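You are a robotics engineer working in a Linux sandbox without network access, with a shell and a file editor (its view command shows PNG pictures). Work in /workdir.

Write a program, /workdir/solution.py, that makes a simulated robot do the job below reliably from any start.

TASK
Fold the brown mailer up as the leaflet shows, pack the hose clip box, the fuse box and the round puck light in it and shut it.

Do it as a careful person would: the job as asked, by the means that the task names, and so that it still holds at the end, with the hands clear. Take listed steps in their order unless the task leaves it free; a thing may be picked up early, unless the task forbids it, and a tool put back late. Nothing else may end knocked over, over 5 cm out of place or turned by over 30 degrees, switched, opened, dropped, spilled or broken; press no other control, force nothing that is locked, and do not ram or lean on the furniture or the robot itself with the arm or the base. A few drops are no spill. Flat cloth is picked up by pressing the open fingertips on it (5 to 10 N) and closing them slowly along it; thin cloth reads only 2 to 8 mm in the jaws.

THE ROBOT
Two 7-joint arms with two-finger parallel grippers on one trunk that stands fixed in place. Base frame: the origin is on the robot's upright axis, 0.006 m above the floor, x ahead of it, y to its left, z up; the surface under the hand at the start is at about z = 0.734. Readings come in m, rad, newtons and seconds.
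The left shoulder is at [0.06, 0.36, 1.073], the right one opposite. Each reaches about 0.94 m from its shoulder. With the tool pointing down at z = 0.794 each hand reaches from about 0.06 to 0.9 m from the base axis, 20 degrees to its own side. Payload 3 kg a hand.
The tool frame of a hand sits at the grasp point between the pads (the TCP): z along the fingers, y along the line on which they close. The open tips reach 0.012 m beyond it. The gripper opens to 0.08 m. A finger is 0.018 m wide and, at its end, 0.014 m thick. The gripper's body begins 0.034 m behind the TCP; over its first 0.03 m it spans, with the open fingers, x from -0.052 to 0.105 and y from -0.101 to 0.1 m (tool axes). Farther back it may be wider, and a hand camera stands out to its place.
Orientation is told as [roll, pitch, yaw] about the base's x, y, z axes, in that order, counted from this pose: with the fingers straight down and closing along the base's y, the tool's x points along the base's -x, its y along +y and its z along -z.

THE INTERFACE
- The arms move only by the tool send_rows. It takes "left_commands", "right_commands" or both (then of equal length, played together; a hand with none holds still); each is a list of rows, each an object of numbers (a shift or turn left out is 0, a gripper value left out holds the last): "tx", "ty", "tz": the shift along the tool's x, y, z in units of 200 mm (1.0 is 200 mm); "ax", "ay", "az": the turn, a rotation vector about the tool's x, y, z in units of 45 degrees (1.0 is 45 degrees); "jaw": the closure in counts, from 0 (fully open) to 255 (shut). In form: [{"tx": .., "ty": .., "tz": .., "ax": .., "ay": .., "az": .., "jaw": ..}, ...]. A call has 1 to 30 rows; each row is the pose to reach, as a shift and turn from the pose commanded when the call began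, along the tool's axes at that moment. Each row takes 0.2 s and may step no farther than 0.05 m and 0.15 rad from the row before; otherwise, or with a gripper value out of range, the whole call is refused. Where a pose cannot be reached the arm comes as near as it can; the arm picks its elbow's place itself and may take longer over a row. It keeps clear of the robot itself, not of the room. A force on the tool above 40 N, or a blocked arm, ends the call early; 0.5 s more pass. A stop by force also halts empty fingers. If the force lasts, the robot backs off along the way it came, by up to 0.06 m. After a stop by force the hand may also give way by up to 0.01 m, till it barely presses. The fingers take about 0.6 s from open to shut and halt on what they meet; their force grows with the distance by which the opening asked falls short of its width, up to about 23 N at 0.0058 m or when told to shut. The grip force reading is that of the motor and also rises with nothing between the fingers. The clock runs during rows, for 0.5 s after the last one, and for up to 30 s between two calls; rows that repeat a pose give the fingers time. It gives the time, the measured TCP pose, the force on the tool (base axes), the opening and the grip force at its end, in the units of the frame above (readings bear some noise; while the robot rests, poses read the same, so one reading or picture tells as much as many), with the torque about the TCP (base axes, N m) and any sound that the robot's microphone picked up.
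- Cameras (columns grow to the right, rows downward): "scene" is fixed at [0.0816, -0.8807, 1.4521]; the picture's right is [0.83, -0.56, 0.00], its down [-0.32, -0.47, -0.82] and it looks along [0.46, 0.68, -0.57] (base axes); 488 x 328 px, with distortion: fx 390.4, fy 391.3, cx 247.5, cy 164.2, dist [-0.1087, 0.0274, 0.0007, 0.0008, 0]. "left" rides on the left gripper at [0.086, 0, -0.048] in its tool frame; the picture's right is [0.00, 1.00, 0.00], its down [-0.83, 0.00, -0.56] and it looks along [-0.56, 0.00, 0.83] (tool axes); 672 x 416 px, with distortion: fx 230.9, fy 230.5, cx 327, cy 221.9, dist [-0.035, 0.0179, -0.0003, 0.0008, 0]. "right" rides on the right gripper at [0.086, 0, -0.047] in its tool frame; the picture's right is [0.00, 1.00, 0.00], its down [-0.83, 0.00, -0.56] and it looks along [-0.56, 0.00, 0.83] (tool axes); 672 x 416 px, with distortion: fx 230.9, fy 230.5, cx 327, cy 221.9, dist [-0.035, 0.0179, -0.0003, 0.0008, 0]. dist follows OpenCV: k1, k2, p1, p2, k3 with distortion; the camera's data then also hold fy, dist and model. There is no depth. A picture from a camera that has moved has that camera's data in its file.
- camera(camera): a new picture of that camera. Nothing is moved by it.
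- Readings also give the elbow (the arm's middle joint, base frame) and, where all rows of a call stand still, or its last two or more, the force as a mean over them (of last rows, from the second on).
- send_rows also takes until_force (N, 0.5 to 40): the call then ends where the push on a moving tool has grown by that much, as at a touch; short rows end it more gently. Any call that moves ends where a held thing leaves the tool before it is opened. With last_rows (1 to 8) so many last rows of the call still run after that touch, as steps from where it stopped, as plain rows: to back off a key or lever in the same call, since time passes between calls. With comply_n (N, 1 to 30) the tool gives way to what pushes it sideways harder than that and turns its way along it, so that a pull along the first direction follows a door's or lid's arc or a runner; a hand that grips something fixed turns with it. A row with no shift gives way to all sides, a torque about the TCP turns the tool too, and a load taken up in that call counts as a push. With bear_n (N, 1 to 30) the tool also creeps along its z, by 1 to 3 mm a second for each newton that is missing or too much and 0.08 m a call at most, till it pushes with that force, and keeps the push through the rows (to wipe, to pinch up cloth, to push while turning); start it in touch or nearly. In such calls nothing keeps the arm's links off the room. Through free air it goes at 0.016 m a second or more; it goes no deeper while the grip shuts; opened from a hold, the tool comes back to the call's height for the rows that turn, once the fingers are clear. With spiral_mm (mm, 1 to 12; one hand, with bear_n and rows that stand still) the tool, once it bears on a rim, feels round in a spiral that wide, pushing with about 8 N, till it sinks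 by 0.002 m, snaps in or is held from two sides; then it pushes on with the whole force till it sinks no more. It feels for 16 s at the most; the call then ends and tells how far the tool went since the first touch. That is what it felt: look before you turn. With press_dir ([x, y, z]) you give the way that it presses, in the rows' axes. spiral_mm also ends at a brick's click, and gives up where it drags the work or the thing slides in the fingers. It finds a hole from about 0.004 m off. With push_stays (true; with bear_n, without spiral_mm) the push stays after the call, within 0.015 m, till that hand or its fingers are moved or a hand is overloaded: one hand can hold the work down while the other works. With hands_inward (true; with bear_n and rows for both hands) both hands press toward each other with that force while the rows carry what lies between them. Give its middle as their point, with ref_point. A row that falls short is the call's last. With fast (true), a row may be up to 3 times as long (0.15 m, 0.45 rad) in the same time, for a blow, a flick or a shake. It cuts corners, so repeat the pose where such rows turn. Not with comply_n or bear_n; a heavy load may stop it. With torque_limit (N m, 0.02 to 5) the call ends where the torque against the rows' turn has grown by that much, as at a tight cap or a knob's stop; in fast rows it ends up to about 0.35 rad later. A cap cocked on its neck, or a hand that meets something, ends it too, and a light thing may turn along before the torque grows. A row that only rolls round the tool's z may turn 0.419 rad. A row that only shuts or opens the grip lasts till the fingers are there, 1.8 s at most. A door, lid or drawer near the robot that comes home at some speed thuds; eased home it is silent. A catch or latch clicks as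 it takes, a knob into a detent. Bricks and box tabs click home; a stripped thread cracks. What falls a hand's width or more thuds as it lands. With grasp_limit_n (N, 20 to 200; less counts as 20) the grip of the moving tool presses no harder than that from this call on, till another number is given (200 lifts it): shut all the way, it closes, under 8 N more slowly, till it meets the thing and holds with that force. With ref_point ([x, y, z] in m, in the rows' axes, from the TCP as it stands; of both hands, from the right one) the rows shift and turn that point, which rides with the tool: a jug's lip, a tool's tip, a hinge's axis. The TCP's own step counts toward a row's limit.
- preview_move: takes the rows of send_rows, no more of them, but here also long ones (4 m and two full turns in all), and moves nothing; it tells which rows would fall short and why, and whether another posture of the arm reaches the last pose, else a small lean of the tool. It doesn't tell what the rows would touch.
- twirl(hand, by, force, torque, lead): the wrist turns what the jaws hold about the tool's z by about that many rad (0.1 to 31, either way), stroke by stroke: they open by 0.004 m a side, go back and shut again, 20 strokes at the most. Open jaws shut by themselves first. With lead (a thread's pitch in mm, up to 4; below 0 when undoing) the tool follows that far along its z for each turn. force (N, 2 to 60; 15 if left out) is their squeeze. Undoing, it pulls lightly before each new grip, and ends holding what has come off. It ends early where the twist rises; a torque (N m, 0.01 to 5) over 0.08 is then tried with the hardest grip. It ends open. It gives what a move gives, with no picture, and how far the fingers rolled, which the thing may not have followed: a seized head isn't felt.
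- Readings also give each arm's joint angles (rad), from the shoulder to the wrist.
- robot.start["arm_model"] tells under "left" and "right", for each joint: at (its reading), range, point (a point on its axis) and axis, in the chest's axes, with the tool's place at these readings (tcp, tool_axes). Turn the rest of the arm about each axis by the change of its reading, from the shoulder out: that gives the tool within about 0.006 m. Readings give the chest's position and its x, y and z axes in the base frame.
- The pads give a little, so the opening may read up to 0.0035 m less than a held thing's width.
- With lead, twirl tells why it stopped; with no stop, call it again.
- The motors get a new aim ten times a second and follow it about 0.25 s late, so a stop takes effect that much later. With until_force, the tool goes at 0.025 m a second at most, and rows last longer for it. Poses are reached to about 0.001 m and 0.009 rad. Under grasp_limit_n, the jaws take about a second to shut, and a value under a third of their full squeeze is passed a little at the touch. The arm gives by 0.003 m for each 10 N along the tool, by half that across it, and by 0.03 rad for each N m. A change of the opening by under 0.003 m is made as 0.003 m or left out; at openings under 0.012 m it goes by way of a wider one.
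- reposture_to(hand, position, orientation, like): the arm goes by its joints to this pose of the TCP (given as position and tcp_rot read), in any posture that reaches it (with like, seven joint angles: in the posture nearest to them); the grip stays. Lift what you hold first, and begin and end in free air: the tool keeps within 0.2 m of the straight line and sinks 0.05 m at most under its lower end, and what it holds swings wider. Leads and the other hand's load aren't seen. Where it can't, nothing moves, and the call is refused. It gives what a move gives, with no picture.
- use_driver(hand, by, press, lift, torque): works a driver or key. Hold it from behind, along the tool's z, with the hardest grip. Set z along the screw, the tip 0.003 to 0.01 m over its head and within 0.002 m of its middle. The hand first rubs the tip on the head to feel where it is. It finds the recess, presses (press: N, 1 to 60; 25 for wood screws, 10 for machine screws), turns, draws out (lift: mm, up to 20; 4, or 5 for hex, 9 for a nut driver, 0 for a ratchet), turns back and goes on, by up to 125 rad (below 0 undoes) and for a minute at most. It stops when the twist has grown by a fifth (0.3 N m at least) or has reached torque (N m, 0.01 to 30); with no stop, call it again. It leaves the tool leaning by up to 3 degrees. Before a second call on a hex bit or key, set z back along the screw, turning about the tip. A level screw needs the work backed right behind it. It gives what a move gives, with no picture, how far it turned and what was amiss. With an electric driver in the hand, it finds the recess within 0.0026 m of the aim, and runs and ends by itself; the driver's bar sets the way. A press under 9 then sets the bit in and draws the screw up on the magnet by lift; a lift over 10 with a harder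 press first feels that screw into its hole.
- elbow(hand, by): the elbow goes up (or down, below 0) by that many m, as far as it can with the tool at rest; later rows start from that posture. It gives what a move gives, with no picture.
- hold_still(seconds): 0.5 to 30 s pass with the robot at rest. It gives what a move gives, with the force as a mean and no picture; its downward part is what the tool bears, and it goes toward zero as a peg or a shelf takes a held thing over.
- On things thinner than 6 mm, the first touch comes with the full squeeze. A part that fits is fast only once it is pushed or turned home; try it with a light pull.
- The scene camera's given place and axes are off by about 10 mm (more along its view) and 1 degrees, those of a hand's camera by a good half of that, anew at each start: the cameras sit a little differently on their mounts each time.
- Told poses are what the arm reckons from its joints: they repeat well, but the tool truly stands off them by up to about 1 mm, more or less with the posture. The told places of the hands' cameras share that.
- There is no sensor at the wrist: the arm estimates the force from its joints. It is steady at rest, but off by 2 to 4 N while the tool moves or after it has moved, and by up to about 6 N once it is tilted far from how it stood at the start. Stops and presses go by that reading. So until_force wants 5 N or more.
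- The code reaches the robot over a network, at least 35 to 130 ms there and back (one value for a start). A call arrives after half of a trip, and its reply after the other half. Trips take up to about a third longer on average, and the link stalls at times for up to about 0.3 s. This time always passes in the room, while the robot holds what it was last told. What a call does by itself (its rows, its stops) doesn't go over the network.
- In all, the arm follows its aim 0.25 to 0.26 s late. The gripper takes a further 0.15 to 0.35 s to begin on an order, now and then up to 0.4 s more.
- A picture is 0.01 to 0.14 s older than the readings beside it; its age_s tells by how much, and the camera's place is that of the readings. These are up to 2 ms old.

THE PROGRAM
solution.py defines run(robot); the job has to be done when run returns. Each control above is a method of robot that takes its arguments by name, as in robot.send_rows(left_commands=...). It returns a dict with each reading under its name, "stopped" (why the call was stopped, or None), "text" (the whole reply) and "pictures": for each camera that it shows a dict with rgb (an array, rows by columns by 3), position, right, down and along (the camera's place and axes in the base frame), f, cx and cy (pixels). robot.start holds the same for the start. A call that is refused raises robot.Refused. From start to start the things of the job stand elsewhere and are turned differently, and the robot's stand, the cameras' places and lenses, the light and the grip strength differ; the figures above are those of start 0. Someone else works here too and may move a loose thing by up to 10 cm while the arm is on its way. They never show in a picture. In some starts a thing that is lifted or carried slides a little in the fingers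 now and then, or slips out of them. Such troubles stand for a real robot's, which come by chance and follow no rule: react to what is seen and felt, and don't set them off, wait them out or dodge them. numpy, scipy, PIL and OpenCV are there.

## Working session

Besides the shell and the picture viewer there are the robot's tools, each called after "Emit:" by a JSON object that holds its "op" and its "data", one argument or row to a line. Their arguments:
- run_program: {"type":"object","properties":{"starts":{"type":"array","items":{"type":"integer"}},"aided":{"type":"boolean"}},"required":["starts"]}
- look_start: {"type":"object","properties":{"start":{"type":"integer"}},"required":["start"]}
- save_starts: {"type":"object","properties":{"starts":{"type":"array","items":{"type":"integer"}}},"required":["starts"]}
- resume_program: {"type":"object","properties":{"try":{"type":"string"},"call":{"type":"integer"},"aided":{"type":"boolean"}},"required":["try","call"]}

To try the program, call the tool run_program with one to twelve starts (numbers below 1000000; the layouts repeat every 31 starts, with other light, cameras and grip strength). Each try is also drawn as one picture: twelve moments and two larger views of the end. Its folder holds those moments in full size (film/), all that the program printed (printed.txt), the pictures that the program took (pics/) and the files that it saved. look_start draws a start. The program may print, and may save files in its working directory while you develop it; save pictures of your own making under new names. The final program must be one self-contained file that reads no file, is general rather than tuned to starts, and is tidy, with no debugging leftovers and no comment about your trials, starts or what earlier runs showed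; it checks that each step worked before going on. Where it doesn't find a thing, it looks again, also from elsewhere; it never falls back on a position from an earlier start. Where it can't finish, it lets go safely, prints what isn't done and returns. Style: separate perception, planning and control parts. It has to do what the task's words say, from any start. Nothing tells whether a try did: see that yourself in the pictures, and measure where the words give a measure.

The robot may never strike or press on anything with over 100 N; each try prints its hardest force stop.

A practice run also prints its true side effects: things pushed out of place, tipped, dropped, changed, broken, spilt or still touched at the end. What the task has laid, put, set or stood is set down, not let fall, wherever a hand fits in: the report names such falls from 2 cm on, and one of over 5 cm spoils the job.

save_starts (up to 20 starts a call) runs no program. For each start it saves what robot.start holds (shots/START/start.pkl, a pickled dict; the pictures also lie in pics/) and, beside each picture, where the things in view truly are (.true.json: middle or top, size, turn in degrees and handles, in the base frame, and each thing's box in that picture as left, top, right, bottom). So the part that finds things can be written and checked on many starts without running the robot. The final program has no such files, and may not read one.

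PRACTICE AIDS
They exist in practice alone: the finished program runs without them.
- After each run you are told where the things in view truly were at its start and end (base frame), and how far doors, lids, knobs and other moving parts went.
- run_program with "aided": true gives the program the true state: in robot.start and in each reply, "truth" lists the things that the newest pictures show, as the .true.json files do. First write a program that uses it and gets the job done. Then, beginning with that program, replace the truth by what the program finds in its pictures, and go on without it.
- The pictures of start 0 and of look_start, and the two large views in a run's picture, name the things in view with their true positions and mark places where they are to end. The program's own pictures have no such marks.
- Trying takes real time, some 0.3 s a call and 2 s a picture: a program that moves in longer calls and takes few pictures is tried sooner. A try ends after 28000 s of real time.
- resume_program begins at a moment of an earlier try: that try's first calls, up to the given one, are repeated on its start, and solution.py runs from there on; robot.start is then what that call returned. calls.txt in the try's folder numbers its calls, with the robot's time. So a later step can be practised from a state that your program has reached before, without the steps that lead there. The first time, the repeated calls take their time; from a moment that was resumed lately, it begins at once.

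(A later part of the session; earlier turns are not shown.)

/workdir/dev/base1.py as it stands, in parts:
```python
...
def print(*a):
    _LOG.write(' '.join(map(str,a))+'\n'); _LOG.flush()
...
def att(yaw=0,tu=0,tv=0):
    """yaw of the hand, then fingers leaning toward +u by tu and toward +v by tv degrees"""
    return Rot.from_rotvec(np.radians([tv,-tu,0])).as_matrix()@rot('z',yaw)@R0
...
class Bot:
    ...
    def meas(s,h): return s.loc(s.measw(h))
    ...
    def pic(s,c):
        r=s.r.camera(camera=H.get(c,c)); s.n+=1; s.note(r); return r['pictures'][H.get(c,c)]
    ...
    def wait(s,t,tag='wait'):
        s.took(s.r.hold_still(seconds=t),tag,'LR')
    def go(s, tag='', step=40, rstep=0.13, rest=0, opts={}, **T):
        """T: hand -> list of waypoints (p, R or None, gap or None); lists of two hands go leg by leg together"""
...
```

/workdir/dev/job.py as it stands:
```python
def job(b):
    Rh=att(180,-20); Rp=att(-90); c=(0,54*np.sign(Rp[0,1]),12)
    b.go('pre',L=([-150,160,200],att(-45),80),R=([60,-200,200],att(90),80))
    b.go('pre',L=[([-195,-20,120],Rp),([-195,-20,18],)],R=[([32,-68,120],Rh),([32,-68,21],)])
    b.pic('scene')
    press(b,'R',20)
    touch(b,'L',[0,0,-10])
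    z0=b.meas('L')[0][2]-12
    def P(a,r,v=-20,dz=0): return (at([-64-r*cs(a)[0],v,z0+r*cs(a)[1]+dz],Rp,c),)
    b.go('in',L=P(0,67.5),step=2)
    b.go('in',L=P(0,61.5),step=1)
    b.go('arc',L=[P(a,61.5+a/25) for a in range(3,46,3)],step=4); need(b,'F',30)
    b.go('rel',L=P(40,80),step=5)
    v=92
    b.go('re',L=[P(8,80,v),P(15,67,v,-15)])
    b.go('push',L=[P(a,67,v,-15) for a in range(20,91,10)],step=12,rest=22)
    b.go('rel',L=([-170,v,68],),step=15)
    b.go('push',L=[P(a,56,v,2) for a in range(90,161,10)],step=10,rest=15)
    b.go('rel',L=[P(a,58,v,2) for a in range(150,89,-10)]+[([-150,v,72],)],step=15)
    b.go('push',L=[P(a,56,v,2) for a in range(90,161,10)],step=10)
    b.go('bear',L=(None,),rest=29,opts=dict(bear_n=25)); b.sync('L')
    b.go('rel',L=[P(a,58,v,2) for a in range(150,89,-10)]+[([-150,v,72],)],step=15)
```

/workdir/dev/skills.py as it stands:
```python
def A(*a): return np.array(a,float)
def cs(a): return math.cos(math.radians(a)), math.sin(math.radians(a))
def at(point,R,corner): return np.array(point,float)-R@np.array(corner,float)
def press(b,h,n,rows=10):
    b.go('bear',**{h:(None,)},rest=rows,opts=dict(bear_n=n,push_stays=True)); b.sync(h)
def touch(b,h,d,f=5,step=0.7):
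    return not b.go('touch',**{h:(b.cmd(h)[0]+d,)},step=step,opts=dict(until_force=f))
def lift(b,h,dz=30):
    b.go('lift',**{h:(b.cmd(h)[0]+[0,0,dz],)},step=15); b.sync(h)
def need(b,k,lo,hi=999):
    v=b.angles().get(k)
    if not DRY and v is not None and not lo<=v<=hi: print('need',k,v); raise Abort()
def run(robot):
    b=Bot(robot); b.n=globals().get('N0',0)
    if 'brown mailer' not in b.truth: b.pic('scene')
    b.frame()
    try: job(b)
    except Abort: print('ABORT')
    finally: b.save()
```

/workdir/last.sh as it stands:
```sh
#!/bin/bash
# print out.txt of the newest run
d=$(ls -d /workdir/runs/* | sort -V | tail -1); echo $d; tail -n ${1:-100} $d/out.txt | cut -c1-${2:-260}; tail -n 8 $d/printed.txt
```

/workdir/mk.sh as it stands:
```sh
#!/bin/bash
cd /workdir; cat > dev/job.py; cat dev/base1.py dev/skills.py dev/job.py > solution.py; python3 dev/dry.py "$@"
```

Emit:
{"op": "run_program", "data": {
  "starts": [13,1,16,17,28,20,44,75],
  "aided": true
}}

```text
start 13: the program ran to its end; ended at 50 s after 16 calls; force stops 0; side effects: parcel is still touched; parcel right side is still touched; picture: runs/016_start13/film.png
truly, at the start (base frame, m): brown mailer middle [0.492, -0.014, 0.737], turned -86.0 degrees; hose clip box middle [0.46, -0.398, 0.745], turned -21.0 degrees; brown mailer inside top [0.496, -0.014, 0.738], turned -86.0 degrees; fuse box middle [0.667, 0.331, 0.744], turned 136.0 degrees; round puck light middle [0.771, 0.165, 0.744], turned 132.0 degrees; brown mailer left inner wall middle [0.475, 0.197, 0.737], turned to 0.0 degrees (shut 90.0, open 0.0); brown mailer left back ear middle [0.578, 0.122, 0.737], turned to 0.0 degrees (shut 90.0, open 0.0); brown mailer left wall top middle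 [0.478, 0.16, 0.737], turned to 0.0 degrees (shut 90.0, open 0.0); brown mailer left lid wing middle [0.677, 0.118, 0.737], turned to 0.0 degrees (shut 90.0, open 0.0); brown mailer left outer wall middle [0.481, 0.123, 0.737], turned to 0.0 degrees (shut 90.0, open 0.0); brown mailer right inner wall middle [0.508, -0.225, 0.737], turned to 0.0 degrees (shut 90.0, open 0.0); brown mailer right wall top middle [0.505, -0.188, 0.737], turned to 0.0 degrees (shut 90.0, open 0.0); brown mailer right outer wall middle [0.502, -0.151, 0.737], turned to 0.0 degrees (shut 90.0, open 0.0); brown mailer right front ear middle [0.405, -0.15, 0.737], turned to -0.0 degrees (shut 90.0, open 0.0); brown mailer right back ear middle [0.598, -0.135, 0.737], turned to 0.0 degrees (shut 90.0, open 0.0); brown mailer left front ear middle [0.385, 0.107, 0.737], turned to -0.0 degrees (shut 90.0, open 0.0)
truly, at the end (base frame, m): brown mailer middle [0.495, -0.013, 0.737], turned -86.0 degrees; hose clip box middle [0.46, -0.398, 0.745], turned -21.0 degrees; brown mailer inside top [0.499, -0.013, 0.738], turned -86.0 degrees; fuse box middle [0.667, 0.331, 0.744], turned 136.0 degrees; round puck light middle [0.771, 0.165, 0.744], turned 132.0 degrees; brown mailer left front ear middle [0.398, 0.11, 0.758], turned to 0.0 degrees (shut 90.0, open 0.0); brown mailer right outer wall middle [0.503, -0.151, 0.737], turned to -0.0 degrees (shut 90.0, open 0.0); brown mailer left outer wall middle [0.486, 0.124, 0.737], turned to 0.0 degrees (shut 90.0, open 0.0); brown mailer right back ear middle [0.599, -0.136, 0.737], turned to 0.0 degrees (shut 90.0, open 0.0); brown mailer front wall middle [0.405, -0.019, 0.759], turned to 40.4 degrees (shut 90.0, open 0.0); brown mailer back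 wall middle [0.593, -0.007, 0.737], turned to 0.0 degrees (shut 90.0, open 0.0); brown mailer left wall top middle [0.484, 0.161, 0.737], turned to -0.0 degrees (shut 90.0, open 0.0); brown mailer right wall top middle [0.506, -0.188, 0.737], turned to 0.0 degrees (shut 90.0, open 0.0); brown mailer right front ear middle [0.414, -0.147, 0.758], turned to 0.0 degrees (shut 90.0, open 0.0); brown mailer left inner wall middle [0.481, 0.198, 0.737], turned to -0.0 degrees (shut 90.0, open 0.0); brown mailer right inner wall middle [0.508, -0.225, 0.737], turned to 0.0 degrees (shut 90.0, open 0.0)
truly, parts that move: brown mailer left inner wall turns from 90 (shut) to 0 (open) degrees: 0 at the start, 0 to 0 on the way, -0 at the end; brown mailer left back ear turns from 90 (shut) to 0 (open) degrees: 0 at the start, 0 to 0 on the way, 0 at the end; brown mailer left wall top turns from 90 (shut) to 0 (open) degrees: 0 at the start, 0 to 0 on the way, -0 at the end; brown mailer left lid wing turns from 90 (shut) to 0 (open) degrees: 0 at the start, 0 to 0 on the way, 0 at the end; brown mailer left outer wall turns from 90 (shut) to 0 (open) degrees: 0 at the start, 0 to 0 on the way, 0 at the end; brown mailer right inner wall turns from 90 (shut) to 0 (open) degrees: 0 at the start, 0 to 0 on the way, 0 at the end; brown mailer right wall top turns from 90 (shut) to 0 (open) degrees: 0 at the start, 0 to 0 on the way, 0 at the end; brown mailer right outer wall turns from 90 (shut) to 0 (open) degrees: 0 at the start, 0 to 0 on the way, -0 at the end

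start 1: the program ran to its end; ended at 48 s after 16 calls; force stops 0; side effects: parcel is still touched; parcel right side is still touched; picture: runs/016_start1/film.png
truly, at the start (base frame, m): brown mailer middle [0.536, 0.004, 0.749], turned -104.0 degrees; hose clip box middle [0.611, -0.31, 0.757], turned -92.0 degrees; brown mailer inside top [0.54, 0.003, 0.751], turned -104.0 degrees; fuse box middle [0.677, 0.407, 0.757], turned -2.0 degrees; round puck light middle [0.707, 0.194, 0.757], turned 58.0 degrees; brown mailer left front ear middle [0.473, 0.153, 0.749], turned to -0.0 degrees (shut 90.0, open 0.0); brown mailer left inner wall middle [0.587, 0.21, 0.749], turned to 0.0 degrees (shut 90.0, open 0.0); brown mailer left wall top middle [0.578, 0.174, 0.749], turned to 0.0 degrees (shut 90.0, open 0.0); brown mailer left outer wall middle [0.569, 0.138, 0.749], turned to 0.0 degrees (shut 90.0, open 0.0); brown mailer left back ear middle [0.661, 0.106, 0.749], turned to 0.0 degrees (shut 90.0, open 0.0); brown mailer front wall middle [0.441, 0.028, 0.749], turned to 0.0 degrees (shut 90.0, open 0.0); brown mailer right lid wing middle [0.697, -0.157, 0.749], turned to 0.0 degrees (shut 90.0, open 0.0); brown mailer right back ear middle [0.598, -0.144, 0.749], turned to 0.0 degrees (shut 90.0, open 0.0); mailer leaflet middle [0.779, -0.426, 0.881], turned -115.0 degrees; brown mailer right wall top middle [0.493, -0.165, 0.749], turned to 0.0 degrees (shut 90.0, open 0.0); brown mailer right inner wall middle [0.484, -0.201, 0.749], turned to 0.0 degrees (shut 90.0, open 0.0)
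truly, at the end (base frame, m): brown mailer middle [0.54, 0.005, 0.749], turned -105.0 degrees; hose clip box middle [0.611, -0.31, 0.757], turned -92.0 degrees; brown mailer inside top [0.544, 0.004, 0.751], turned -105.0 degrees; fuse box middle [0.677, 0.407, 0.757], turned -2.0 degrees; round puck light middle [0.707, 0.194, 0.757], turned 58.0 degrees; brown mailer left front ear middle [0.488, 0.153, 0.771], turned to -0.0 degrees (shut 90.0, open 0.0); brown mailer right outer wall middle [0.504, -0.128, 0.749], turned to -0.0 degrees (shut 90.0, open 0.0); brown mailer left outer wall middle [0.576, 0.138, 0.749], turned to 0.0 degrees (shut 90.0, open 0.0); brown mailer front wall middle [0.453, 0.029, 0.771], turned to 40.5 degrees (shut 90.0, open 0.0); brown mailer right back ear middle [0.599, -0.144, 0.749], turned to 0.0 degrees (shut 90.0, open 0.0); brown mailer back wall middle [0.634, -0.021, 0.749], turned to 0.0 degrees (shut 90.0, open 0.0); brown mailer right wall top middle [0.494, -0.164, 0.749], turned to 0.0 degrees (shut 90.0, open 0.0); brown mailer left wall top middle [0.586, 0.174, 0.749], turned to -0.0 degrees (shut 90.0, open 0.0); brown mailer right front ear middle [0.42, -0.096, 0.771], turned to 0.0 degrees (shut 90.0, open 0.0); brown mailer left inner wall middle [0.595, 0.209, 0.749], turned to -0.0 degrees (shut 90.0, open 0.0); brown mailer right inner wall middle [0.484, -0.199, 0.749], turned to 0.0 degrees (shut 90.0, open 0.0)
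truly, parts that move: brown mailer left front ear turns from 90 (shut) to 0 (open) degrees: -0 at the start, -0 to -0 on the way, -0 at the end; brown mailer left inner wall turns from 90 (shut) to 0 (open) degrees: 0 at the start, 0 to 0 on the way, -0 at the end; brown mailer left wall top turns from 90 (shut) to 0 (open) degrees: 0 at the start, 0 to 0 on the way, -0 at the end; brown mailer left outer wall turns from 90 (shut) to 0 (open) degrees: 0 at the start, 0 to 0 on the way, 0 at the end; brown mailer left back ear turns from 90 (shut) to 0 (open) degrees: 0 at the start, 0 to 0 on the way, 0 at the end; brown mailer front wall turns from 90 (shut) to 0 (open) degrees: 0 at the start, 0 to 86.6 on the way, 40.5 at the end; brown mailer right lid wing turns from 90 (shut) to 0 (open) degrees: 0 at the start, 0 to 0 on the way, 0 at the end; brown mailer right back ear turns from 90 (shut) to 0 (open) degrees: 0 at the start, 0 to 0 on the way, 0 at the end

start 16: the program ran to its end; ended at 49 s after 16 calls; force stops 0; side effects: parcel is still touched; parcel right side is still touched; picture: runs/016_start16/film.png
truly, at the start (base frame, m): brown mailer middle [0.544, 0.014, 0.742], turned -103.0 degrees; hose clip box middle [0.766, -0.342, 0.75], turned -163.0 degrees; brown mailer inside top [0.548, 0.013, 0.743], turned -103.0 degrees; fuse box middle [0.39, 0.403, 0.749], turned -85.0 degrees; round puck light middle [0.541, 0.334, 0.749], turned 80.0 degrees; brown mailer right wall top middle [0.506, -0.156, 0.742], turned to 0.0 degrees (shut 90.0, open 0.0); brown mailer right inner wall middle [0.497, -0.192, 0.742], turned to 0.0 degrees (shut 90.0, open 0.0); brown mailer right outer wall middle [0.514, -0.12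, 0.742], turned to 0.0 degrees (shut 90.0, open 0.0); brown mailer right back ear middle [0.61, -0.133, 0.742], turned to 0.0 degrees (shut 90.0, open 0.0); brown mailer left inner wall middle [0.592, 0.221, 0.742], turned to 0.0 degrees (shut 90.0, open 0.0); brown mailer right front ear middle [0.422, -0.09, 0.742], turned to -0.0 degrees (shut 90.0, open 0.0); brown mailer left wall top middle [0.583, 0.185, 0.742], turned to 0.0 degrees (shut 90.0, open 0.0); brown mailer right lid wing middle [0.709, -0.144, 0.742], turned to 0.0 degrees (shut 90.0, open 0.0); brown mailer left front ear middle [0.479, 0.161, 0.742], turned to -0.0 degrees (shut 90.0, open 0.0); brown mailer left outer wall middle [0.575, 0.148, 0.742], turned to 0.0 degrees (shut 90.0, open 0.0); brown mailer back wall middle [0.64, -0.008, 0.742], turned to -0.0 degrees (shut 90.0, open 0.0)
truly, at the end (base frame, m): brown mailer middle [0.547, 0.015, 0.742], turned -104.0 degrees; hose clip box middle [0.766, -0.342, 0.75], turned -163.0 degrees; brown mailer inside top [0.551, 0.014, 0.743], turned -104.0 degrees; fuse box middle [0.39, 0.403, 0.749], turned -85.0 degrees; round puck light middle [0.541, 0.334, 0.749], turned 80.0 degrees; brown mailer left front ear middle [0.491, 0.161, 0.763], turned to -0.0 degrees (shut 90.0, open 0.0); brown mailer right outer wall middle [0.515, -0.119, 0.742], turned to -0.0 degrees (shut 90.0, open 0.0); brown mailer left outer wall middle [0.579, 0.148, 0.742], turned to 0.0 degrees (shut 90.0, open 0.0); brown mailer right back ear middle [0.611, -0.133, 0.742], turned to 0.0 degrees (shut 90.0, open 0.0); brown mailer front wall middle [0.46, 0.036, 0.764], turned to 40.5 degrees (shut 90.0, open 0.0); brown mailer back wall middle [0.643,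 -0.008, 0.742], turned to 0.0 degrees (shut 90.0, open 0.0); brown mailer left wall top middle [0.588, 0.185, 0.742], turned to -0.0 degrees (shut 90.0, open 0.0); brown mailer right wall top middle [0.506, -0.155, 0.742], turned to 0.0 degrees (shut 90.0, open 0.0); brown mailer right front ear middle [0.431, -0.09, 0.763], turned to 0.0 degrees (shut 90.0, open 0.0); brown mailer left inner wall middle [0.597, 0.221, 0.742], turned to -0.0 degrees (shut 90.0, open 0.0); brown mailer right inner wall middle [0.498, -0.191, 0.742], turned to 0.0 degrees (shut 90.0, open 0.0)
truly, parts that move: brown mailer right wall top turns from 90 (shut) to 0 (open) degrees: 0 at the start, 0 to 0 on the way, 0 at the end; brown mailer right inner wall turns from 90 (shut) to 0 (open) degrees: 0 at the start, 0 to 0 on the way, 0 at the end; brown mailer right outer wall turns from 90 (shut) to 0 (open) degrees: 0 at the start, 0 to 0 on the way, -0 at the end; brown mailer right back ear turns from 90 (shut) to 0 (open) degrees: 0 at the start, 0 to 0 on the way, 0 at the end; brown mailer left inner wall turns from 90 (shut) to 0 (open) degrees: 0 at the start, 0 to 0 on the way, -0 at the end; brown mailer right front ear turns from 90 (shut) to 0 (open) degrees: -0 at the start, -0 to -0 on the way, 0 at the end; brown mailer left wall top turns from 90 (shut) to 0 (open) degrees: 0 at the start, 0 to 0 on the way, -0 at the end; brown mailer right lid wing turns from 90 (shut) to 0 (open) degrees: 0 at the start, 0 to 0 on the way, 0 at the end

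start 17: the program ran to its end; ended at 50 s after 16 calls; force stops 0; side effects: parcel is still touched; parcel right side is still touched; picture: runs/016_start17/film.png
truly, at the start (base frame, m): brown mailer middle [0.5, 0.031, 0.733], turned -85.0 degrees; hose clip box middle [0.503, -0.385, 0.741], turned 104.0 degrees; brown mailer inside top [0.504, 0.032, 0.735], turned -85.0 degrees; fuse box middle [0.365, 0.246, 0.741], turned 27.0 degrees; round puck light middle [0.491, 0.388, 0.741], turned 43.0 degrees; brown mailer left inner wall middle [0.483, 0.242, 0.733], turned to 0.0 degrees (shut 90.0, open 0.0); brown mailer right lid wing middle [0.705, -0.07, 0.733], turned to 0.0 degrees (shut 90.0, open 0.0); brown mailer right back ear middle [0.607, -0.089, 0.733], turned to 0.0 degrees (shut 90.0, open 0.0); brown mailer left wall top middle [0.486, 0.206, 0.733], turned to 0.0 degrees (shut 90.0, open 0.0); mailer leaflet middle [0.909, -0.268, 0.865], turned -87.0 degrees; brown mailer left outer wall middle [0.489, 0.168, 0.733], turned to 0.0 degrees (shut 90.0, open 0.0); brown mailer right wall top middle [0.515, -0.143, 0.733], turned to 0.0 degrees (shut 90.0, open 0.0); brown mailer right inner wall middle [0.518, -0.179, 0.733], turned to 0.0 degrees (shut 90.0, open 0.0); brown mailer left back ear middle [0.586, 0.168, 0.733], turned to 0.0 degrees (shut 90.0, open 0.0); brown mailer right outer wall middle [0.512, -0.106, 0.733], turned to 0.0 degrees (shut 90.0, open 0.0); brown mailer lid middle [0.694, 0.047, 0.733], turned to -0.0 degrees (shut 90.0, open 0.0)
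truly, at the end (base frame, m): brown mailer middle [0.503, 0.033, 0.733], turned -86.0 degrees; hose clip box middle [0.503, -0.385, 0.741], turned 104.0 degrees; brown mailer inside top [0.507, 0.033, 0.735], turned -86.0 degrees; fuse box middle [0.365, 0.246, 0.741], turned 27.0 degrees; round puck light middle [0.491, 0.388, 0.741], turned 43.0 degrees; brown mailer left front ear middle [0.406, 0.155, 0.755], turned to 0.0 degrees (shut 90.0, open 0.0); brown mailer right outer wall middle [0.512, -0.105, 0.733], turned to -0.0 degrees (shut 90.0, open 0.0); brown mailer left outer wall middle [0.494, 0.17, 0.733], turned to 0.0 degrees (shut 90.0, open 0.0); brown mailer right back ear middle [0.608, -0.09, 0.733], turned to 0.0 degrees (shut 90.0, open 0.0); brown mailer front wall middle [0.414, 0.027, 0.755], turned to 40.5 degrees (shut 90.0, open 0.0); brown mailer back wall middle [0.601, 0.039, 0.733], turned to 0.0 degrees (shut 90.0, open 0.0); brown mailer left wall top middle [0.491, 0.207, 0.733], turned to -0.0 degrees (shut 90.0, open 0.0); brown mailer right wall top middle [0.515, -0.142, 0.733], turned to 0.1 degrees (shut 90.0, open 0.0); brown mailer right front ear middle [0.423, -0.102, 0.755], turned to 0.0 degrees (shut 90.0, open 0.0); brown mailer left inner wall middle [0.489, 0.244, 0.733], turned to -0.0 degrees (shut 90.0, open 0.0); brown mailer right inner wall middle [0.517, -0.179, 0.733], turned to 0.0 degrees (shut 90.0, open 0.0)
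truly, parts that move: brown mailer left inner wall turns from 90 (shut) to 0 (open) degrees: 0 at the start, 0 to 0 on the way, -0 at the end; brown mailer right lid wing turns from 90 (shut) to 0 (open) degrees: 0 at the start, 0 to 0 on the way, 0 at the end; brown mailer right back ear turns from 90 (shut) to 0 (open) degrees: 0 at the start, 0 to 0 on the way, 0 at the end; brown mailer left wall top turns from 90 (shut) to 0 (open) degrees: 0 at the start, 0 to 0 on the way, -0 at the end; brown mailer left outer wall turns from 90 (shut) to 0 (open) degrees: 0 at the start, 0 to 0 on the way, 0 at the end; brown mailer right wall top turns from 90 (shut) to 0 (open) degrees: 0 at the start, 0 to 0.1 on the way, 0.1 at the end; brown mailer right inner wall turns from 90 (shut) to 0 (open) degrees: 0 at the start, 0 to 0 on the way, 0 at the end; brown mailer left back ear turns from 90 (shut) to 0 (open) degrees: 0 at the start, 0 to 0 on the way, 0 at the end

start 28: the program ran to its end; ended at 50 s after 16 calls; force stops 0; side effects: parcel is still touched; parcel right side is still touched; picture: runs/016_start28/film.png
truly, at the start (base frame, m): brown mailer middle [0.526, -0.032, 0.75], turned -101.0 degrees; hose clip box middle [0.478, -0.439, 0.758], turned -144.0 degrees; brown mailer inside top [0.529, -0.033, 0.752], turned -101.0 degrees; fuse box middle [0.591, 0.331, 0.758], turned 15.0 degrees; round puck light middle [0.397, 0.3, 0.758], turned 126.0 degrees; brown mailer left inner wall middle [0.565, 0.176, 0.75], turned to 0.0 degrees (shut 90.0, open 0.0); brown mailer right wall top middle [0.493, -0.204, 0.75], turned to 0.0 degrees (shut 90.0, open 0.0); brown mailer right inner wall middle [0.486, -0.24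, 0.75], turned to 0.0 degrees (shut 90.0, open 0.0); brown mailer right outer wall middle [0.5, -0.167, 0.75], turned to 0.0 degrees (shut 90.0, open 0.0); brown mailer left wall top middle [0.558, 0.139, 0.75], turned to 0.0 degrees (shut 90.0, open 0.0); brown mailer right front ear middle [0.406, -0.141, 0.75], turned to -0.0 degrees (shut 90.0, open 0.0); brown mailer right back ear middle [0.596, -0.177, 0.75], turned to 0.0 degrees (shut 90.0, open 0.0); brown mailer left outer wall middle [0.551, 0.103, 0.75], turned to 0.0 degrees (shut 90.0, open 0.0); brown mailer left back ear middle [0.645, 0.076, 0.75], turned to 0.0 degrees (shut 90.0, open 0.0); brown mailer front wall middle [0.43, -0.014, 0.75], turned to 0.0 degrees (shut 90.0, open 0.0); brown mailer back wall middle [0.622, -0.051, 0.75], turned to -0.0 degrees (shut 90.0, open 0.0)
truly, at the end (base frame, m): brown mailer middle [0.528, -0.032, 0.75], turned -101.0 degrees; hose clip box middle [0.478, -0.439, 0.758], turned -144.0 degrees; brown mailer inside top [0.532, -0.033, 0.752], turned -101.0 degrees; fuse box middle [0.591, 0.331, 0.758], turned 15.0 degrees; round puck light middle [0.397, 0.3, 0.758], turned 126.0 degrees; brown mailer left front ear middle [0.467, 0.112, 0.772], turned to -0.0 degrees (shut 90.0, open 0.0); brown mailer right outer wall middle [0.501, -0.167, 0.75], turned to -0.0 degrees (shut 90.0, open 0.0); brown mailer left outer wall middle [0.555, 0.103, 0.75], turned to 0.0 degrees (shut 90.0, open 0.0); brown mailer right back ear middle [0.597, -0.177, 0.75], turned to 0.0 degrees (shut 90.0, open 0.0); brown mailer front wall middle [0.44, -0.014, 0.772], turned to 40.5 degrees (shut 90.0, open 0.0); brown mailer back wall middle [0.624, -0.051, 0.75],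 turned to 0.0 degrees (shut 90.0, open 0.0); brown mailer left wall top middle [0.563, 0.139, 0.75], turned to -0.0 degrees (shut 90.0, open 0.0); brown mailer right wall top middle [0.494, -0.203, 0.75], turned to 0.1 degrees (shut 90.0, open 0.0); brown mailer right front ear middle [0.416, -0.141, 0.772], turned to 0.0 degrees (shut 90.0, open 0.0); brown mailer left inner wall middle [0.57, 0.176, 0.75], turned to -0.0 degrees (shut 90.0, open 0.0); brown mailer right inner wall middle [0.486, -0.239, 0.75], turned to -0.0 degrees (shut 90.0, open 0.0)
truly, parts that move: brown mailer left inner wall turns from 90 (shut) to 0 (open) degrees: 0 at the start, 0 to 0 on the way, -0 at the end; brown mailer right wall top turns from 90 (shut) to 0 (open) degrees: 0 at the start, 0 to 0.1 on the way, 0.1 at the end; brown mailer right inner wall turns from 90 (shut) to 0 (open) degrees: 0 at the start, 0 to 0 on the way, -0 at the end; brown mailer right outer wall turns from 90 (shut) to 0 (open) degrees: 0 at the start, 0 to 0 on the way, -0 at the end; brown mailer left wall top turns from 90 (shut) to 0 (open) degrees: 0 at the start, 0 to 0 on the way, -0 at the end; brown mailer right front ear turns from 90 (shut) to 0 (open) degrees: -0 at the start, -0 to -0 on the way, 0 at the end; brown mailer right back ear turns from 90 (shut) to 0 (open) degrees: 0 at the start, 0 to 0 on the way, 0 at the end; brown mailer left outer wall turns from 90 (shut) to 0 (open) degrees: 0 at the start, 0 to 0 on the way, 0 at the end

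start 20: the program ran to its end; ended at 49 s after 16 calls; force stops 0; side effects: parcel is still touched; parcel right side is still touched; picture: runs/016_start20/film.png
truly, at the start (base frame, m): brown mailer middle [0.458, -0.099, 0.751], turned -89.0 degrees; hose clip box middle [0.473, -0.416, 0.759], turned 23.0 degrees; brown mailer inside top [0.462, -0.099, 0.753], turned -89.0 degrees; fuse box middle [0.613, 0.375, 0.759], turned -124.0 degrees; round puck light middle [0.581, 0.165, 0.759], turned 99.0 degrees; mailer leaflet middle [0.67, -0.502, 0.882], turned -91.0 degrees; brown mailer right lid wing middle [0.655, -0.213, 0.751], turned to 0.0 degrees (shut 90.0, open 0.0); brown mailer left inner wall middle [0.454, 0.113, 0.751], turned to 0.0 degrees (shut 90.0, open 0.0); brown mailer right back ear middle [0.556, -0.226, 0.751], turned to 0.0 degrees (shut 90.0, open 0.0); brown mailer left wall top middle [0.455, 0.076, 0.751], turned to 0.0 degrees (shut 90.0, open 0.0); brown mailer left back ear middle [0.552, 0.032, 0.751], turned to 0.0 degrees (shut 90.0, open 0.0); brown mailer left outer wall middle [0.455, 0.039, 0.751], turned to 0.0 degrees (shut 90.0, open 0.0); brown mailer right wall top middle [0.46, -0.273, 0.751], turned to 0.0 degrees (shut 90.0, open 0.0); brown mailer right inner wall middle [0.461, -0.31, 0.751], turned to 0.0 degrees (shut 90.0, open 0.0); brown mailer right outer wall middle [0.46, -0.236, 0.751], turned to 0.0 degrees (shut 90.0, open 0.0); brown mailer left lid wing middle [0.651, 0.022, 0.751], turned to 0.0 degrees (shut 90.0, open 0.0)
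truly, at the end (base frame, m): brown mailer middle [0.461, -0.098, 0.751], turned -90.0 degrees; hose clip box middle [0.473, -0.416, 0.759], turned 23.0 degrees; brown mailer inside top [0.465, -0.098, 0.753], turned -90.0 degrees; fuse box middle [0.613, 0.375, 0.759], turned -124.0 degrees; round puck light middle [0.581, 0.165, 0.759], turned 99.0 degrees; brown mailer left front ear middle [0.372, 0.031, 0.773], turned to 0.0 degrees (shut 90.0, open 0.0); brown mailer right outer wall middle [0.461, -0.235, 0.751], turned to -0.0 degrees (shut 90.0, open 0.0); brown mailer left outer wall middle [0.46, 0.04, 0.751], turned to 0.0 degrees (shut 90.0, open 0.0); brown mailer right back ear middle [0.558, -0.226, 0.751], turned to 0.0 degrees (shut 90.0, open 0.0); brown mailer front wall middle [0.371, -0.098, 0.773], turned to 40.5 degrees (shut 90.0, open 0.0); brown mailer back wall middle [0.559, -0.098, 0.751], turned to 0.0 degrees (shut 90.0, open 0.0); brown mailer left wall top middle [0.46, 0.077, 0.751], turned to -0.0 degrees (shut 90.0, open 0.0); brown mailer right wall top middle [0.462, -0.273, 0.751], turned to 0.1 degrees (shut 90.0, open 0.0); brown mailer right front ear middle [0.372, -0.227, 0.773], turned to 0.0 degrees (shut 90.0, open 0.0); brown mailer left inner wall middle [0.46, 0.114, 0.751], turned to -0.0 degrees (shut 90.0, open 0.0); brown mailer right inner wall middle [0.462, -0.31, 0.751], turned to -0.0 degrees (shut 90.0, open 0.0)
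truly, parts that move: brown mailer right lid wing turns from 90 (shut) to 0 (open) degrees: 0 at the start, 0 to 0 on the way, 0 at the end; brown mailer left inner wall turns from 90 (shut) to 0 (open) degrees: 0 at the start, 0 to 0 on the way, -0 at the end; brown mailer right back ear turns from 90 (shut) to 0 (open) degrees: 0 at the start, 0 to 0 on the way, 0 at the end; brown mailer left wall top turns from 90 (shut) to 0 (open) degrees: 0 at the start, 0 to 0 on the way, -0 at the end; brown mailer left back ear turns from 90 (shut) to 0 (open) degrees: 0 at the start, 0 to 0 on the way, 0 at the end; brown mailer left outer wall turns from 90 (shut) to 0 (open) degrees: 0 at the start, 0 to 0 on the way, 0 at the end; brown mailer right wall top turns from 90 (shut) to 0 (open) degrees: 0 at the start, 0 to 0.1 on the way, 0.1 at the end; brown mailer right inner wall turns from 90 (shut) to 0 (open) degrees: 0 at the start, 0 to 0 on the way, -0 at the end

start 44: the program ran to its end; ended at 50 s after 16 calls; force stops 0; side effects: parcel is still touched; parcel right side is still touched; parcel front is still touched; picture: runs/016_start44/film.png
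truly, at the start (base frame, m): brown mailer middle [0.492, -0.014, 0.735], turned -86.0 degrees; hose clip box middle [0.46, -0.398, 0.743], turned -21.0 degrees; brown mailer inside top [0.496, -0.014, 0.737], turned -86.0 degrees; fuse box middle [0.667, 0.331, 0.743], turned 136.0 degrees; round puck light middle [0.771, 0.165, 0.743], turned 132.0 degrees; brown mailer left inner wall middle [0.475, 0.197, 0.735], turned to 0.0 degrees (shut 90.0, open 0.0); brown mailer left wall top middle [0.478, 0.16, 0.735], turned to 0.0 degrees (shut 90.0, open 0.0); brown mailer left outer wall middle [0.481, 0.123, 0.735], turned to 0.0 degrees (shut 90.0, open 0.0); brown mailer left back ear middle [0.578, 0.122, 0.735], turned to 0.0 degrees (shut 90.0, open 0.0); brown mailer left front ear middle [0.385, 0.107, 0.735], turned to -0.0 degrees (shut 90.0, open 0.0); brown mailer right wall top middle [0.505, -0.188, 0.735], turned to 0.0 degrees (shut 90.0, open 0.0); brown mailer right outer wall middle [0.502, -0.151, 0.735], turned to 0.0 degrees (shut 90.0, open 0.0); brown mailer right inner wall middle [0.508, -0.225, 0.735], turned to 0.0 degrees (shut 90.0, open 0.0); brown mailer right back ear middle [0.598, -0.135, 0.735], turned to 0.0 degrees (shut 90.0, open 0.0); brown mailer left lid wing middle [0.677, 0.118, 0.735], turned to 0.0 degrees (shut 90.0, open 0.0); brown mailer right front ear middle [0.405, -0.15, 0.735], turned to -0.0 degrees (shut 90.0, open 0.0)
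truly, at the end (base frame, m): brown mailer middle [0.494, -0.013, 0.735], turned -86.0 degrees; hose clip box middle [0.46, -0.398, 0.743], turned -21.0 degrees; brown mailer inside top [0.498, -0.013, 0.737], turned -86.0 degrees; fuse box middle [0.667, 0.331, 0.743], turned 136.0 degrees; round puck light middle [0.771, 0.165, 0.743], turned 132.0 degrees; brown mailer left front ear middle [0.397, 0.11, 0.757], turned to 0.0 degrees (shut 90.0, open 0.0); brown mailer right outer wall middle [0.503, -0.15, 0.735], turned to -0.0 degrees (shut 90.0, open 0.0); brown mailer left outer wall middle [0.486, 0.124, 0.735], turned to 0.0 degrees (shut 90.0, open 0.0); brown mailer right back ear middle [0.599, -0.135, 0.736], turned to 0.0 degrees (shut 90.0, open 0.0); brown mailer front wall middle [0.405, -0.019, 0.757], turned to 40.5 degrees (shut 90.0, open 0.0); brown mailer back wall middle [0.592, -0.007, 0.735], turned to 0.0 degrees (shut 90.0, open 0.0); brown mailer left wall top middle [0.483, 0.161, 0.736], turned to -0.0 degrees (shut 90.0, open 0.0); brown mailer right wall top middle [0.505, -0.188, 0.735], turned to 0.0 degrees (shut 90.0, open 0.0); brown mailer right front ear middle [0.414, -0.147, 0.757], turned to 0.0 degrees (shut 90.0, open 0.0); brown mailer left inner wall middle [0.481, 0.198, 0.736], turned to -0.0 degrees (shut 90.0, open 0.0); brown mailer right inner wall middle [0.508, -0.224, 0.736], turned to -0.0 degrees (shut 90.0, open 0.0)
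truly, parts that move: brown mailer left inner wall turns from 90 (shut) to 0 (open) degrees: 0 at the start, 0 to 0 on the way, -0 at the end; brown mailer left wall top turns from 90 (shut) to 0 (open) degrees: 0 at the start, 0 to 0 on the way, -0 at the end; brown mailer left outer wall turns from 90 (shut) to 0 (open) degrees: 0 at the start, 0 to 0 on the way, 0 at the end; brown mailer left back ear turns from 90 (shut) to 0 (open) degrees: 0 at the start, 0 to 0 on the way, 0 at the end; brown mailer left front ear turns from 90 (shut) to 0 (open) degrees: -0 at the start, -0 to -0 on the way, 0 at the end; brown mailer right wall top turns from 90 (shut) to 0 (open) degrees: 0 at the start, 0 to 0 on the way, 0 at the end; brown mailer right outer wall turns from 90 (shut) to 0 (open) degrees: 0 at the start, 0 to 0 on the way, -0 at the end; brown mailer right inner wall turns from 90 (shut) to 0 (open) degrees: 0 at the start, 0 to 0 on the way, -0 at the end

start 75: the program ran to its end; ended at 49 s after 16 calls; force stops 0; side effects: parcel is still touched; parcel right side is still touched; picture: runs/016_start75/film.png
truly, at the start (base frame, m): brown mailer middle [0.51, 0.084, 0.745], turned -86.0 degrees; hose clip box middle [0.478, -0.3, 0.753], turned -21.0 degrees; brown mailer inside top [0.514, 0.084, 0.747], turned -86.0 degrees; fuse box middle [0.686, 0.429, 0.753], turned 136.0 degrees; round puck light middle [0.789, 0.263, 0.753], turned 132.0 degrees; brown mailer left inner wall middle [0.494, 0.295, 0.745], turned to 0.0 degrees (shut 90.0, open 0.0); brown mailer left wall top middle [0.497, 0.258, 0.745], turned to 0.0 degrees (shut 90.0, open 0.0); brown mailer left outer wall middle [0.5, 0.221, 0.745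], turned to 0.0 degrees (shut 90.0, open 0.0); brown mailer left back ear middle [0.597, 0.22, 0.745], turned to 0.0 degrees (shut 90.0, open 0.0); brown mailer right back ear middle [0.617, -0.037, 0.745], turned to 0.0 degrees (shut 90.0, open 0.0); brown mailer right inner wall middle [0.527, -0.127, 0.745], turned to 0.0 degrees (shut 90.0, open 0.0); brown mailer right wall top middle [0.524, -0.09, 0.745], turned to 0.0 degrees (shut 90.0, open 0.0); brown mailer right lid wing middle [0.714, -0.018, 0.745], turned to 0.0 degrees (shut 90.0, open 0.0); brown mailer right outer wall middle [0.521, -0.053, 0.745], turned to 0.0 degrees (shut 90.0, open 0.0); brown mailer left lid wing middle [0.696, 0.216, 0.745], turned to 0.0 degrees (shut 90.0, open 0.0); brown mailer left front ear middle [0.404, 0.205, 0.745], turned to -0.0 degrees (shut 90.0, open 0.0)
truly, at the end (base frame, m): brown mailer middle [0.512, 0.085, 0.745], turned -86.0 degrees; hose clip box middle [0.478, -0.3, 0.753], turned -21.0 degrees; brown mailer inside top [0.516, 0.085, 0.747], turned -86.0 degrees; fuse box middle [0.686, 0.429, 0.753], turned 136.0 degrees; round puck light middle [0.789, 0.263, 0.753], turned 132.0 degrees; brown mailer left front ear middle [0.415, 0.208, 0.767], turned to -0.0 degrees (shut 90.0, open 0.0); brown mailer right outer wall middle [0.521, -0.052, 0.745], turned to -0.0 degrees (shut 90.0, open 0.0); brown mailer left outer wall middle [0.503, 0.222, 0.745], turned to 0.0 degrees (shut 90.0, open 0.0); brown mailer right back ear middle [0.617, -0.037, 0.745], turned to 0.0 degrees (shut 90.0, open 0.0); brown mailer front wall middle [0.423, 0.079, 0.767], turned to 40.5 degrees (shut 90.0, open 0.0); brown mailer back wall middle [0.61, 0.091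, 0.745], turned to 0.0 degrees (shut 90.0, open 0.0); brown mailer left wall top middle [0.501, 0.259, 0.745], turned to -0.0 degrees (shut 90.0, open 0.0); brown mailer right wall top middle [0.524, -0.09, 0.745], turned to 0.0 degrees (shut 90.0, open 0.0); brown mailer right front ear middle [0.432, -0.049, 0.767], turned to 0.0 degrees (shut 90.0, open 0.0); brown mailer left inner wall middle [0.499, 0.296, 0.745], turned to -0.0 degrees (shut 90.0, open 0.0); brown mailer right inner wall middle [0.526, -0.126, 0.745], turned to -0.0 degrees (shut 90.0, open 0.0)
truly, parts that move: brown mailer left inner wall turns from 90 (shut) to 0 (open) degrees: 0 at the start, 0 to 0 on the way, -0 at the end; brown mailer left wall top turns from 90 (shut) to 0 (open) degrees: 0 at the start, 0 to 0 on the way, -0 at the end; brown mailer left outer wall turns from 90 (shut) to 0 (open) degrees: 0 at the start, 0 to 0 on the way, 0 at the end; brown mailer left back ear turns from 90 (shut) to 0 (open) degrees: 0 at the start, 0 to 0 on the way, 0 at the end; brown mailer right back ear turns from 90 (shut) to 0 (open) degrees: 0 at the start, 0 to 0 on the way, 0 at the end; brown mailer right inner wall turns from 90 (shut) to 0 (open) degrees: 0 at the start, 0 to 0 on the way, -0 at the end; brown mailer right wall top turns from 90 (shut) to 0 (open) degrees: 0 at the start, 0 to 0 on the way, 0 at the end; brown mailer right lid wing turns from 90 (shut) to 0 (open) degrees: 0 at the start, 0 to 0 on the way, 0 at the end
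```

```bash
cd /workdir && for d in $(ls -d runs/* | sort -V | tail -8); do echo -n "$d "; python3 - $d <<'E'
import sys,re
o=[]
for l in open(sys.argv[1]+'/out.txt'):
    m=re.search(r' F=(\S+)',l); e=re.search(r'Lfe=(\S+)',l)
    if m: o.append(m[1]+('/'+e[1] if e else ''))
    if 'ABORT' in l: o.append('ABORT')
print(*o)
E
done; ./last.sh 7
```

```text
runs/016_start1 41 16 16 87 48 48 48 48 40 ABORT
runs/016_start13 41 16 16 88 49 49 49 49 40 ABORT
runs/016_start16 41 15 15 87 48 48 48 48 40 ABORT
runs/016_start17 42 16 16 87 48 48 48 48 40 ABORT
runs/016_start20 41 16 16 88 48 48 48 48 40 ABORT
runs/016_start28 42 16 15 89 49 49 49 49 40 ABORT
runs/016_start44 41 15 15 89 49 49 49 49 40 ABORT
runs/016_start75 41 15 15 89 49 49 49 49 40 ABORT
/workdir/runs/016_start75
[11] push L(-118 93 63.9) F(-4 -1 3) g79.4 |M 3 1 1 y0 t0| F=89
[12] rel L(-170 92 67.9) F(3 -1 1) g80.1 |M 3 1 1 y0 t0| F=49
[13] push L(-65 92 31.8) F(0 -0 1) g80.1 |M 3 1 1 y0 t0| F=49
[14] rel L(-150 93 71.0) F(2 -1 -1) g80.1 |M 2 1 1 y0 t0| F=49
[15] push L(-65 93 31.7) F(-1 -1 1) g80.1 |M 2 1 1 y0 t0| F=49
[16] bear L(-63 92 13.7) F(-4 3 21) g79.2 |M 2 1 1 y0 t0| F=40
ABORT
```

```bash
cd /workdir
./mk.sh 016_start13 12 <<'E'
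N0=12
def job(b):
    Rp=att(-90); c=(0,54*np.sign(Rp[0,1]),12); z0=0.4; v=92
    def P(a,r,dz=0): return (at([-64-r*cs(a)[0],v,z0+r*cs(a)[1]+dz],Rp,c),)
    b.go('push',L=[([-181,v,40],)]+[P(a,67,-15) for a in range(40,91,10)]+[P(a,54,2) for a in range(100,141,10)],step=10)
    for a in (150,160,170,176,182): b.go('flat%d'%a,L=P(a,54,2),step=3,rest=10)
    b.wait(6)
    b.go('rel',L=[P(a,56,2) for a in range(170,89,-10)]+[([-150,v,72],)],step=8)
    b.go('over',L=[([-150,v,100],),([-60,v,100],),([-60,v,64],)])
    b.go('back',L=([-122,v,64],),step=8)
    b.go('rel',L=([-70,v,64],),step=8)
E
```

```text
dry: calls 11 time 32
```

Emit:
{"op": "resume_program", "data": {
  "try": "016_start13",
  "call": 12,
  "aided": true
}}

```text
start 13: the program ran to its end; ended at 49 s after 5 calls; force stops 0; side effects: parcel is still touched; parcel front is still touched; parcel left front ear is still touched; parcel right side is still touched; picture: runs/017_start13/film.png
truly, at the start (base frame, m): brown mailer middle [0.492, -0.014, 0.737], turned -86.0 degrees; hose clip box middle [0.46, -0.398, 0.745], turned -21.0 degrees; brown mailer inside top [0.496, -0.014, 0.738], turned -86.0 degrees; fuse box middle [0.667, 0.331, 0.744], turned 136.0 degrees; round puck light middle [0.771, 0.165, 0.744], turned 132.0 degrees; brown mailer left inner wall middle [0.475, 0.197, 0.737], turned to 0.0 degrees (shut 90.0, open 0.0); brown mailer left back ear middle [0.578, 0.122, 0.737], turned to 0.0 degrees (shut 90.0, open 0.0); brown mailer left wall top middle [0.478, 0.16, 0.737], turned to 0.0 degrees (shut 90.0, open 0.0); brown mailer left lid wing middle [0.677, 0.118, 0.737], turned to 0.0 degrees (shut 90.0, open 0.0); brown mailer left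 outer wall middle [0.481, 0.123, 0.737], turned to 0.0 degrees (shut 90.0, open 0.0); brown mailer right inner wall middle [0.508, -0.225, 0.737], turned to 0.0 degrees (shut 90.0, open 0.0); brown mailer right wall top middle [0.505, -0.188, 0.737], turned to 0.0 degrees (shut 90.0, open 0.0); brown mailer right outer wall middle [0.502, -0.151, 0.737], turned to 0.0 degrees (shut 90.0, open 0.0); brown mailer right front ear middle [0.405, -0.15, 0.737], turned to -0.0 degrees (shut 90.0, open 0.0); brown mailer right back ear middle [0.598, -0.135, 0.737], turned to 0.0 degrees (shut 90.0, open 0.0); brown mailer left front ear middle [0.385, 0.107, 0.737], turned to -0.0 degrees (shut 90.0, open 0.0)
truly, at the end (base frame, m): brown mailer middle [0.497, -0.012, 0.737], turned -88.0 degrees; hose clip box middle [0.46, -0.398, 0.745], turned -21.0 degrees; brown mailer inside top [0.501, -0.012, 0.738], turned -88.0 degrees; fuse box middle [0.667, 0.331, 0.744], turned 136.0 degrees; round puck light middle [0.771, 0.165, 0.744], turned 132.0 degrees; brown mailer left front ear middle [0.451, 0.091, 0.774], turned to -78.9 degrees (shut 90.0, open 0.0); brown mailer right outer wall middle [0.503, -0.15, 0.737], turned to -0.0 degrees (shut 90.0, open 0.0); brown mailer right front ear middle [0.459, -0.119, 0.774], turned to -78.9 degrees (shut 90.0, open 0.0); brown mailer left outer wall middle [0.491, 0.125, 0.737], turned to 0.0 degrees (shut 90.0, open 0.0); brown mailer front wall middle [0.465, -0.014, 0.748], turned to 161.5 degrees (shut 90.0, open 0.0); brown mailer right back ear middle [0.599, -0.137, 0.737], turned to 0.0 degrees (shut 90.0, open 0.0); brown mailer back wall middle [0.595, -0.008, 0.737], turned to 0.0 degrees (shut 90.0, open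 0.0); brown mailer right wall top middle [0.504, -0.187, 0.737], turned to 0.0 degrees (shut 90.0, open 0.0); brown mailer left wall top middle [0.49, 0.162, 0.737], turned to 0.0 degrees (shut 90.0, open 0.0); brown mailer left inner wall middle [0.488, 0.199, 0.737], turned to 0.0 degrees (shut 90.0, open 0.0); brown mailer right inner wall middle [0.506, -0.224, 0.737], turned to 0.0 degrees (shut 90.0, open 0.0)
truly, parts that move: brown mailer left inner wall turns from 90 (shut) to 0 (open) degrees: 0 at the start, 0 to 0 on the way, 0 at the end; brown mailer left back ear turns from 90 (shut) to 0 (open) degrees: 0 at the start, 0 to 0 on the way, 0 at the end; brown mailer left wall top turns from 90 (shut) to 0 (open) degrees: 0 at the start, 0 to 0 on the way, 0 at the end; brown mailer left lid wing turns from 90 (shut) to 0 (open) degrees: 0 at the start, 0 to 0 on the way, 0 at the end; brown mailer left outer wall turns from 90 (shut) to 0 (open) degrees: 0 at the start, 0 to 0 on the way, 0 at the end; brown mailer right inner wall turns from 90 (shut) to 0 (open) degrees: 0 at the start, 0 to 0 on the way, 0 at the end; brown mailer right wall top turns from 90 (shut) to 0 (open) degrees: 0 at the start, 0 to 0 on the way, 0 at the end; brown mailer right outer wall turns from 90 (shut) to 0 (open) degrees: 0 at the start, 0 to 0 on the way, -0 at the end
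```

```bash
cd /workdir && ./last.sh 50
```

```text
/workdir/runs/017_start13
[13] push L(-79 93 49.2) F(-10 2 4) g79.2 |M 1 1 2 y-1 t0| F=137 Lfe=-4 Rfe=-4
[14] flat150 L(-73 92 43.3) F(-12 3 9) g78.8 |M 2 1 2 y-2 t0| F=145 Lfe=-22 Rfe=-22
[15] flat160 L(-68 92 35.5) F(-10 4 11) g79.2 |M 2 1 2 y-2 t0| F=154 Lfe=-55 Rfe=-55
[16] flat170 L(-65 91 29.5) F(-8 1 16) g79.2 |M 2 1 2 y-2 t0| F=161 Lfe=-76 Rfe=-76
[17] flat176 L(-64 90 27.7) F(-11 3 23) g79.2 |M 2 1 2 y-2 t0| F=162 Lfe=-79 Rfe=-79
ABORT
```

```bash
cd /workdir
cat >> dev/skills.py <<'E'
def side_pt(o,ti,d,off=1.5):
    """(v,z) of the point d along the inner wall, on its outer surface"""
    p=A(103.4,1.5)+67.9*A(*cs(o))+6.7*A(*cs(o+ti/2))+d*A(*cs(o+ti)); return p+off*A(*cs(o+ti-90))
E
./mk.sh 13 <<'E'
def job(b):
    Rh=att(0,0); Rp=att(0); g=50; c=(0,-(g/2+14),12); u=0
    b.go('pre',L=([u,295,150],Rp,g),R=([0,-135,150],Rh,80))
    b.go('pre',L=([u,295,18],),R=([0,-135,21],))
    b.pic('left')
    press(b,'R',20)
    touch(b,'L',[0,0,-10])
    z0=b.meas('L')[0][2]-12
    def W(p): return (at([u,p[0],z0+p[1]],Rp,c),)
    def E(a,r=66,d=0): return W(A(175,0)+A(r*cs(a)[0],r*cs(a)[1]-d))
    b.go('in',L=E(0,71),step=2)
    b.go('in',L=E(0),step=1)
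    b.go('arc',L=[E(a,66+a/25) for a in range(3,46,3)],step=4); need(b,'Li',10)
    b.go('arc',L=[E(a,68+(a-45)/10,(a-45)/2) for a in range(50,71,5)],step=4)
    for o in (10,20): b.go('o%d'%o,L=W(side_pt(o,70,67)-[0,14]),step=5)
    for o in (40,60,80,90): b.go('o%d'%o,L=[W(side_pt(a,70+(a-20)/4,53)) for a in (o-10,o)],step=6)
    b.pic('left')
    b.go('down',L=W((42,72)),step=4)
    for z in (60,45,30): b.go('down',L=W((42,z)),step=4)
    for gg in (40,30,22,16,12,9):
        b.go('shift',L=([u,106-gg/2,z0+42],),step=4); b.go('close',L=(None,None,gg),rest=2)
    b.pic('left')
    b.go('open',L=(None,None,40),rest=3)
    lift(b,'L',80); b.pic('left')
E
```

```text
call 18 job:down: hands 12 Lbody-Rbody row 2
call 19 job:down: hands 12 Lbody-Rbody row 0
call 20 job:down: hands 12 Lbody-Rbody row 0
dry: calls 36 time 31
```

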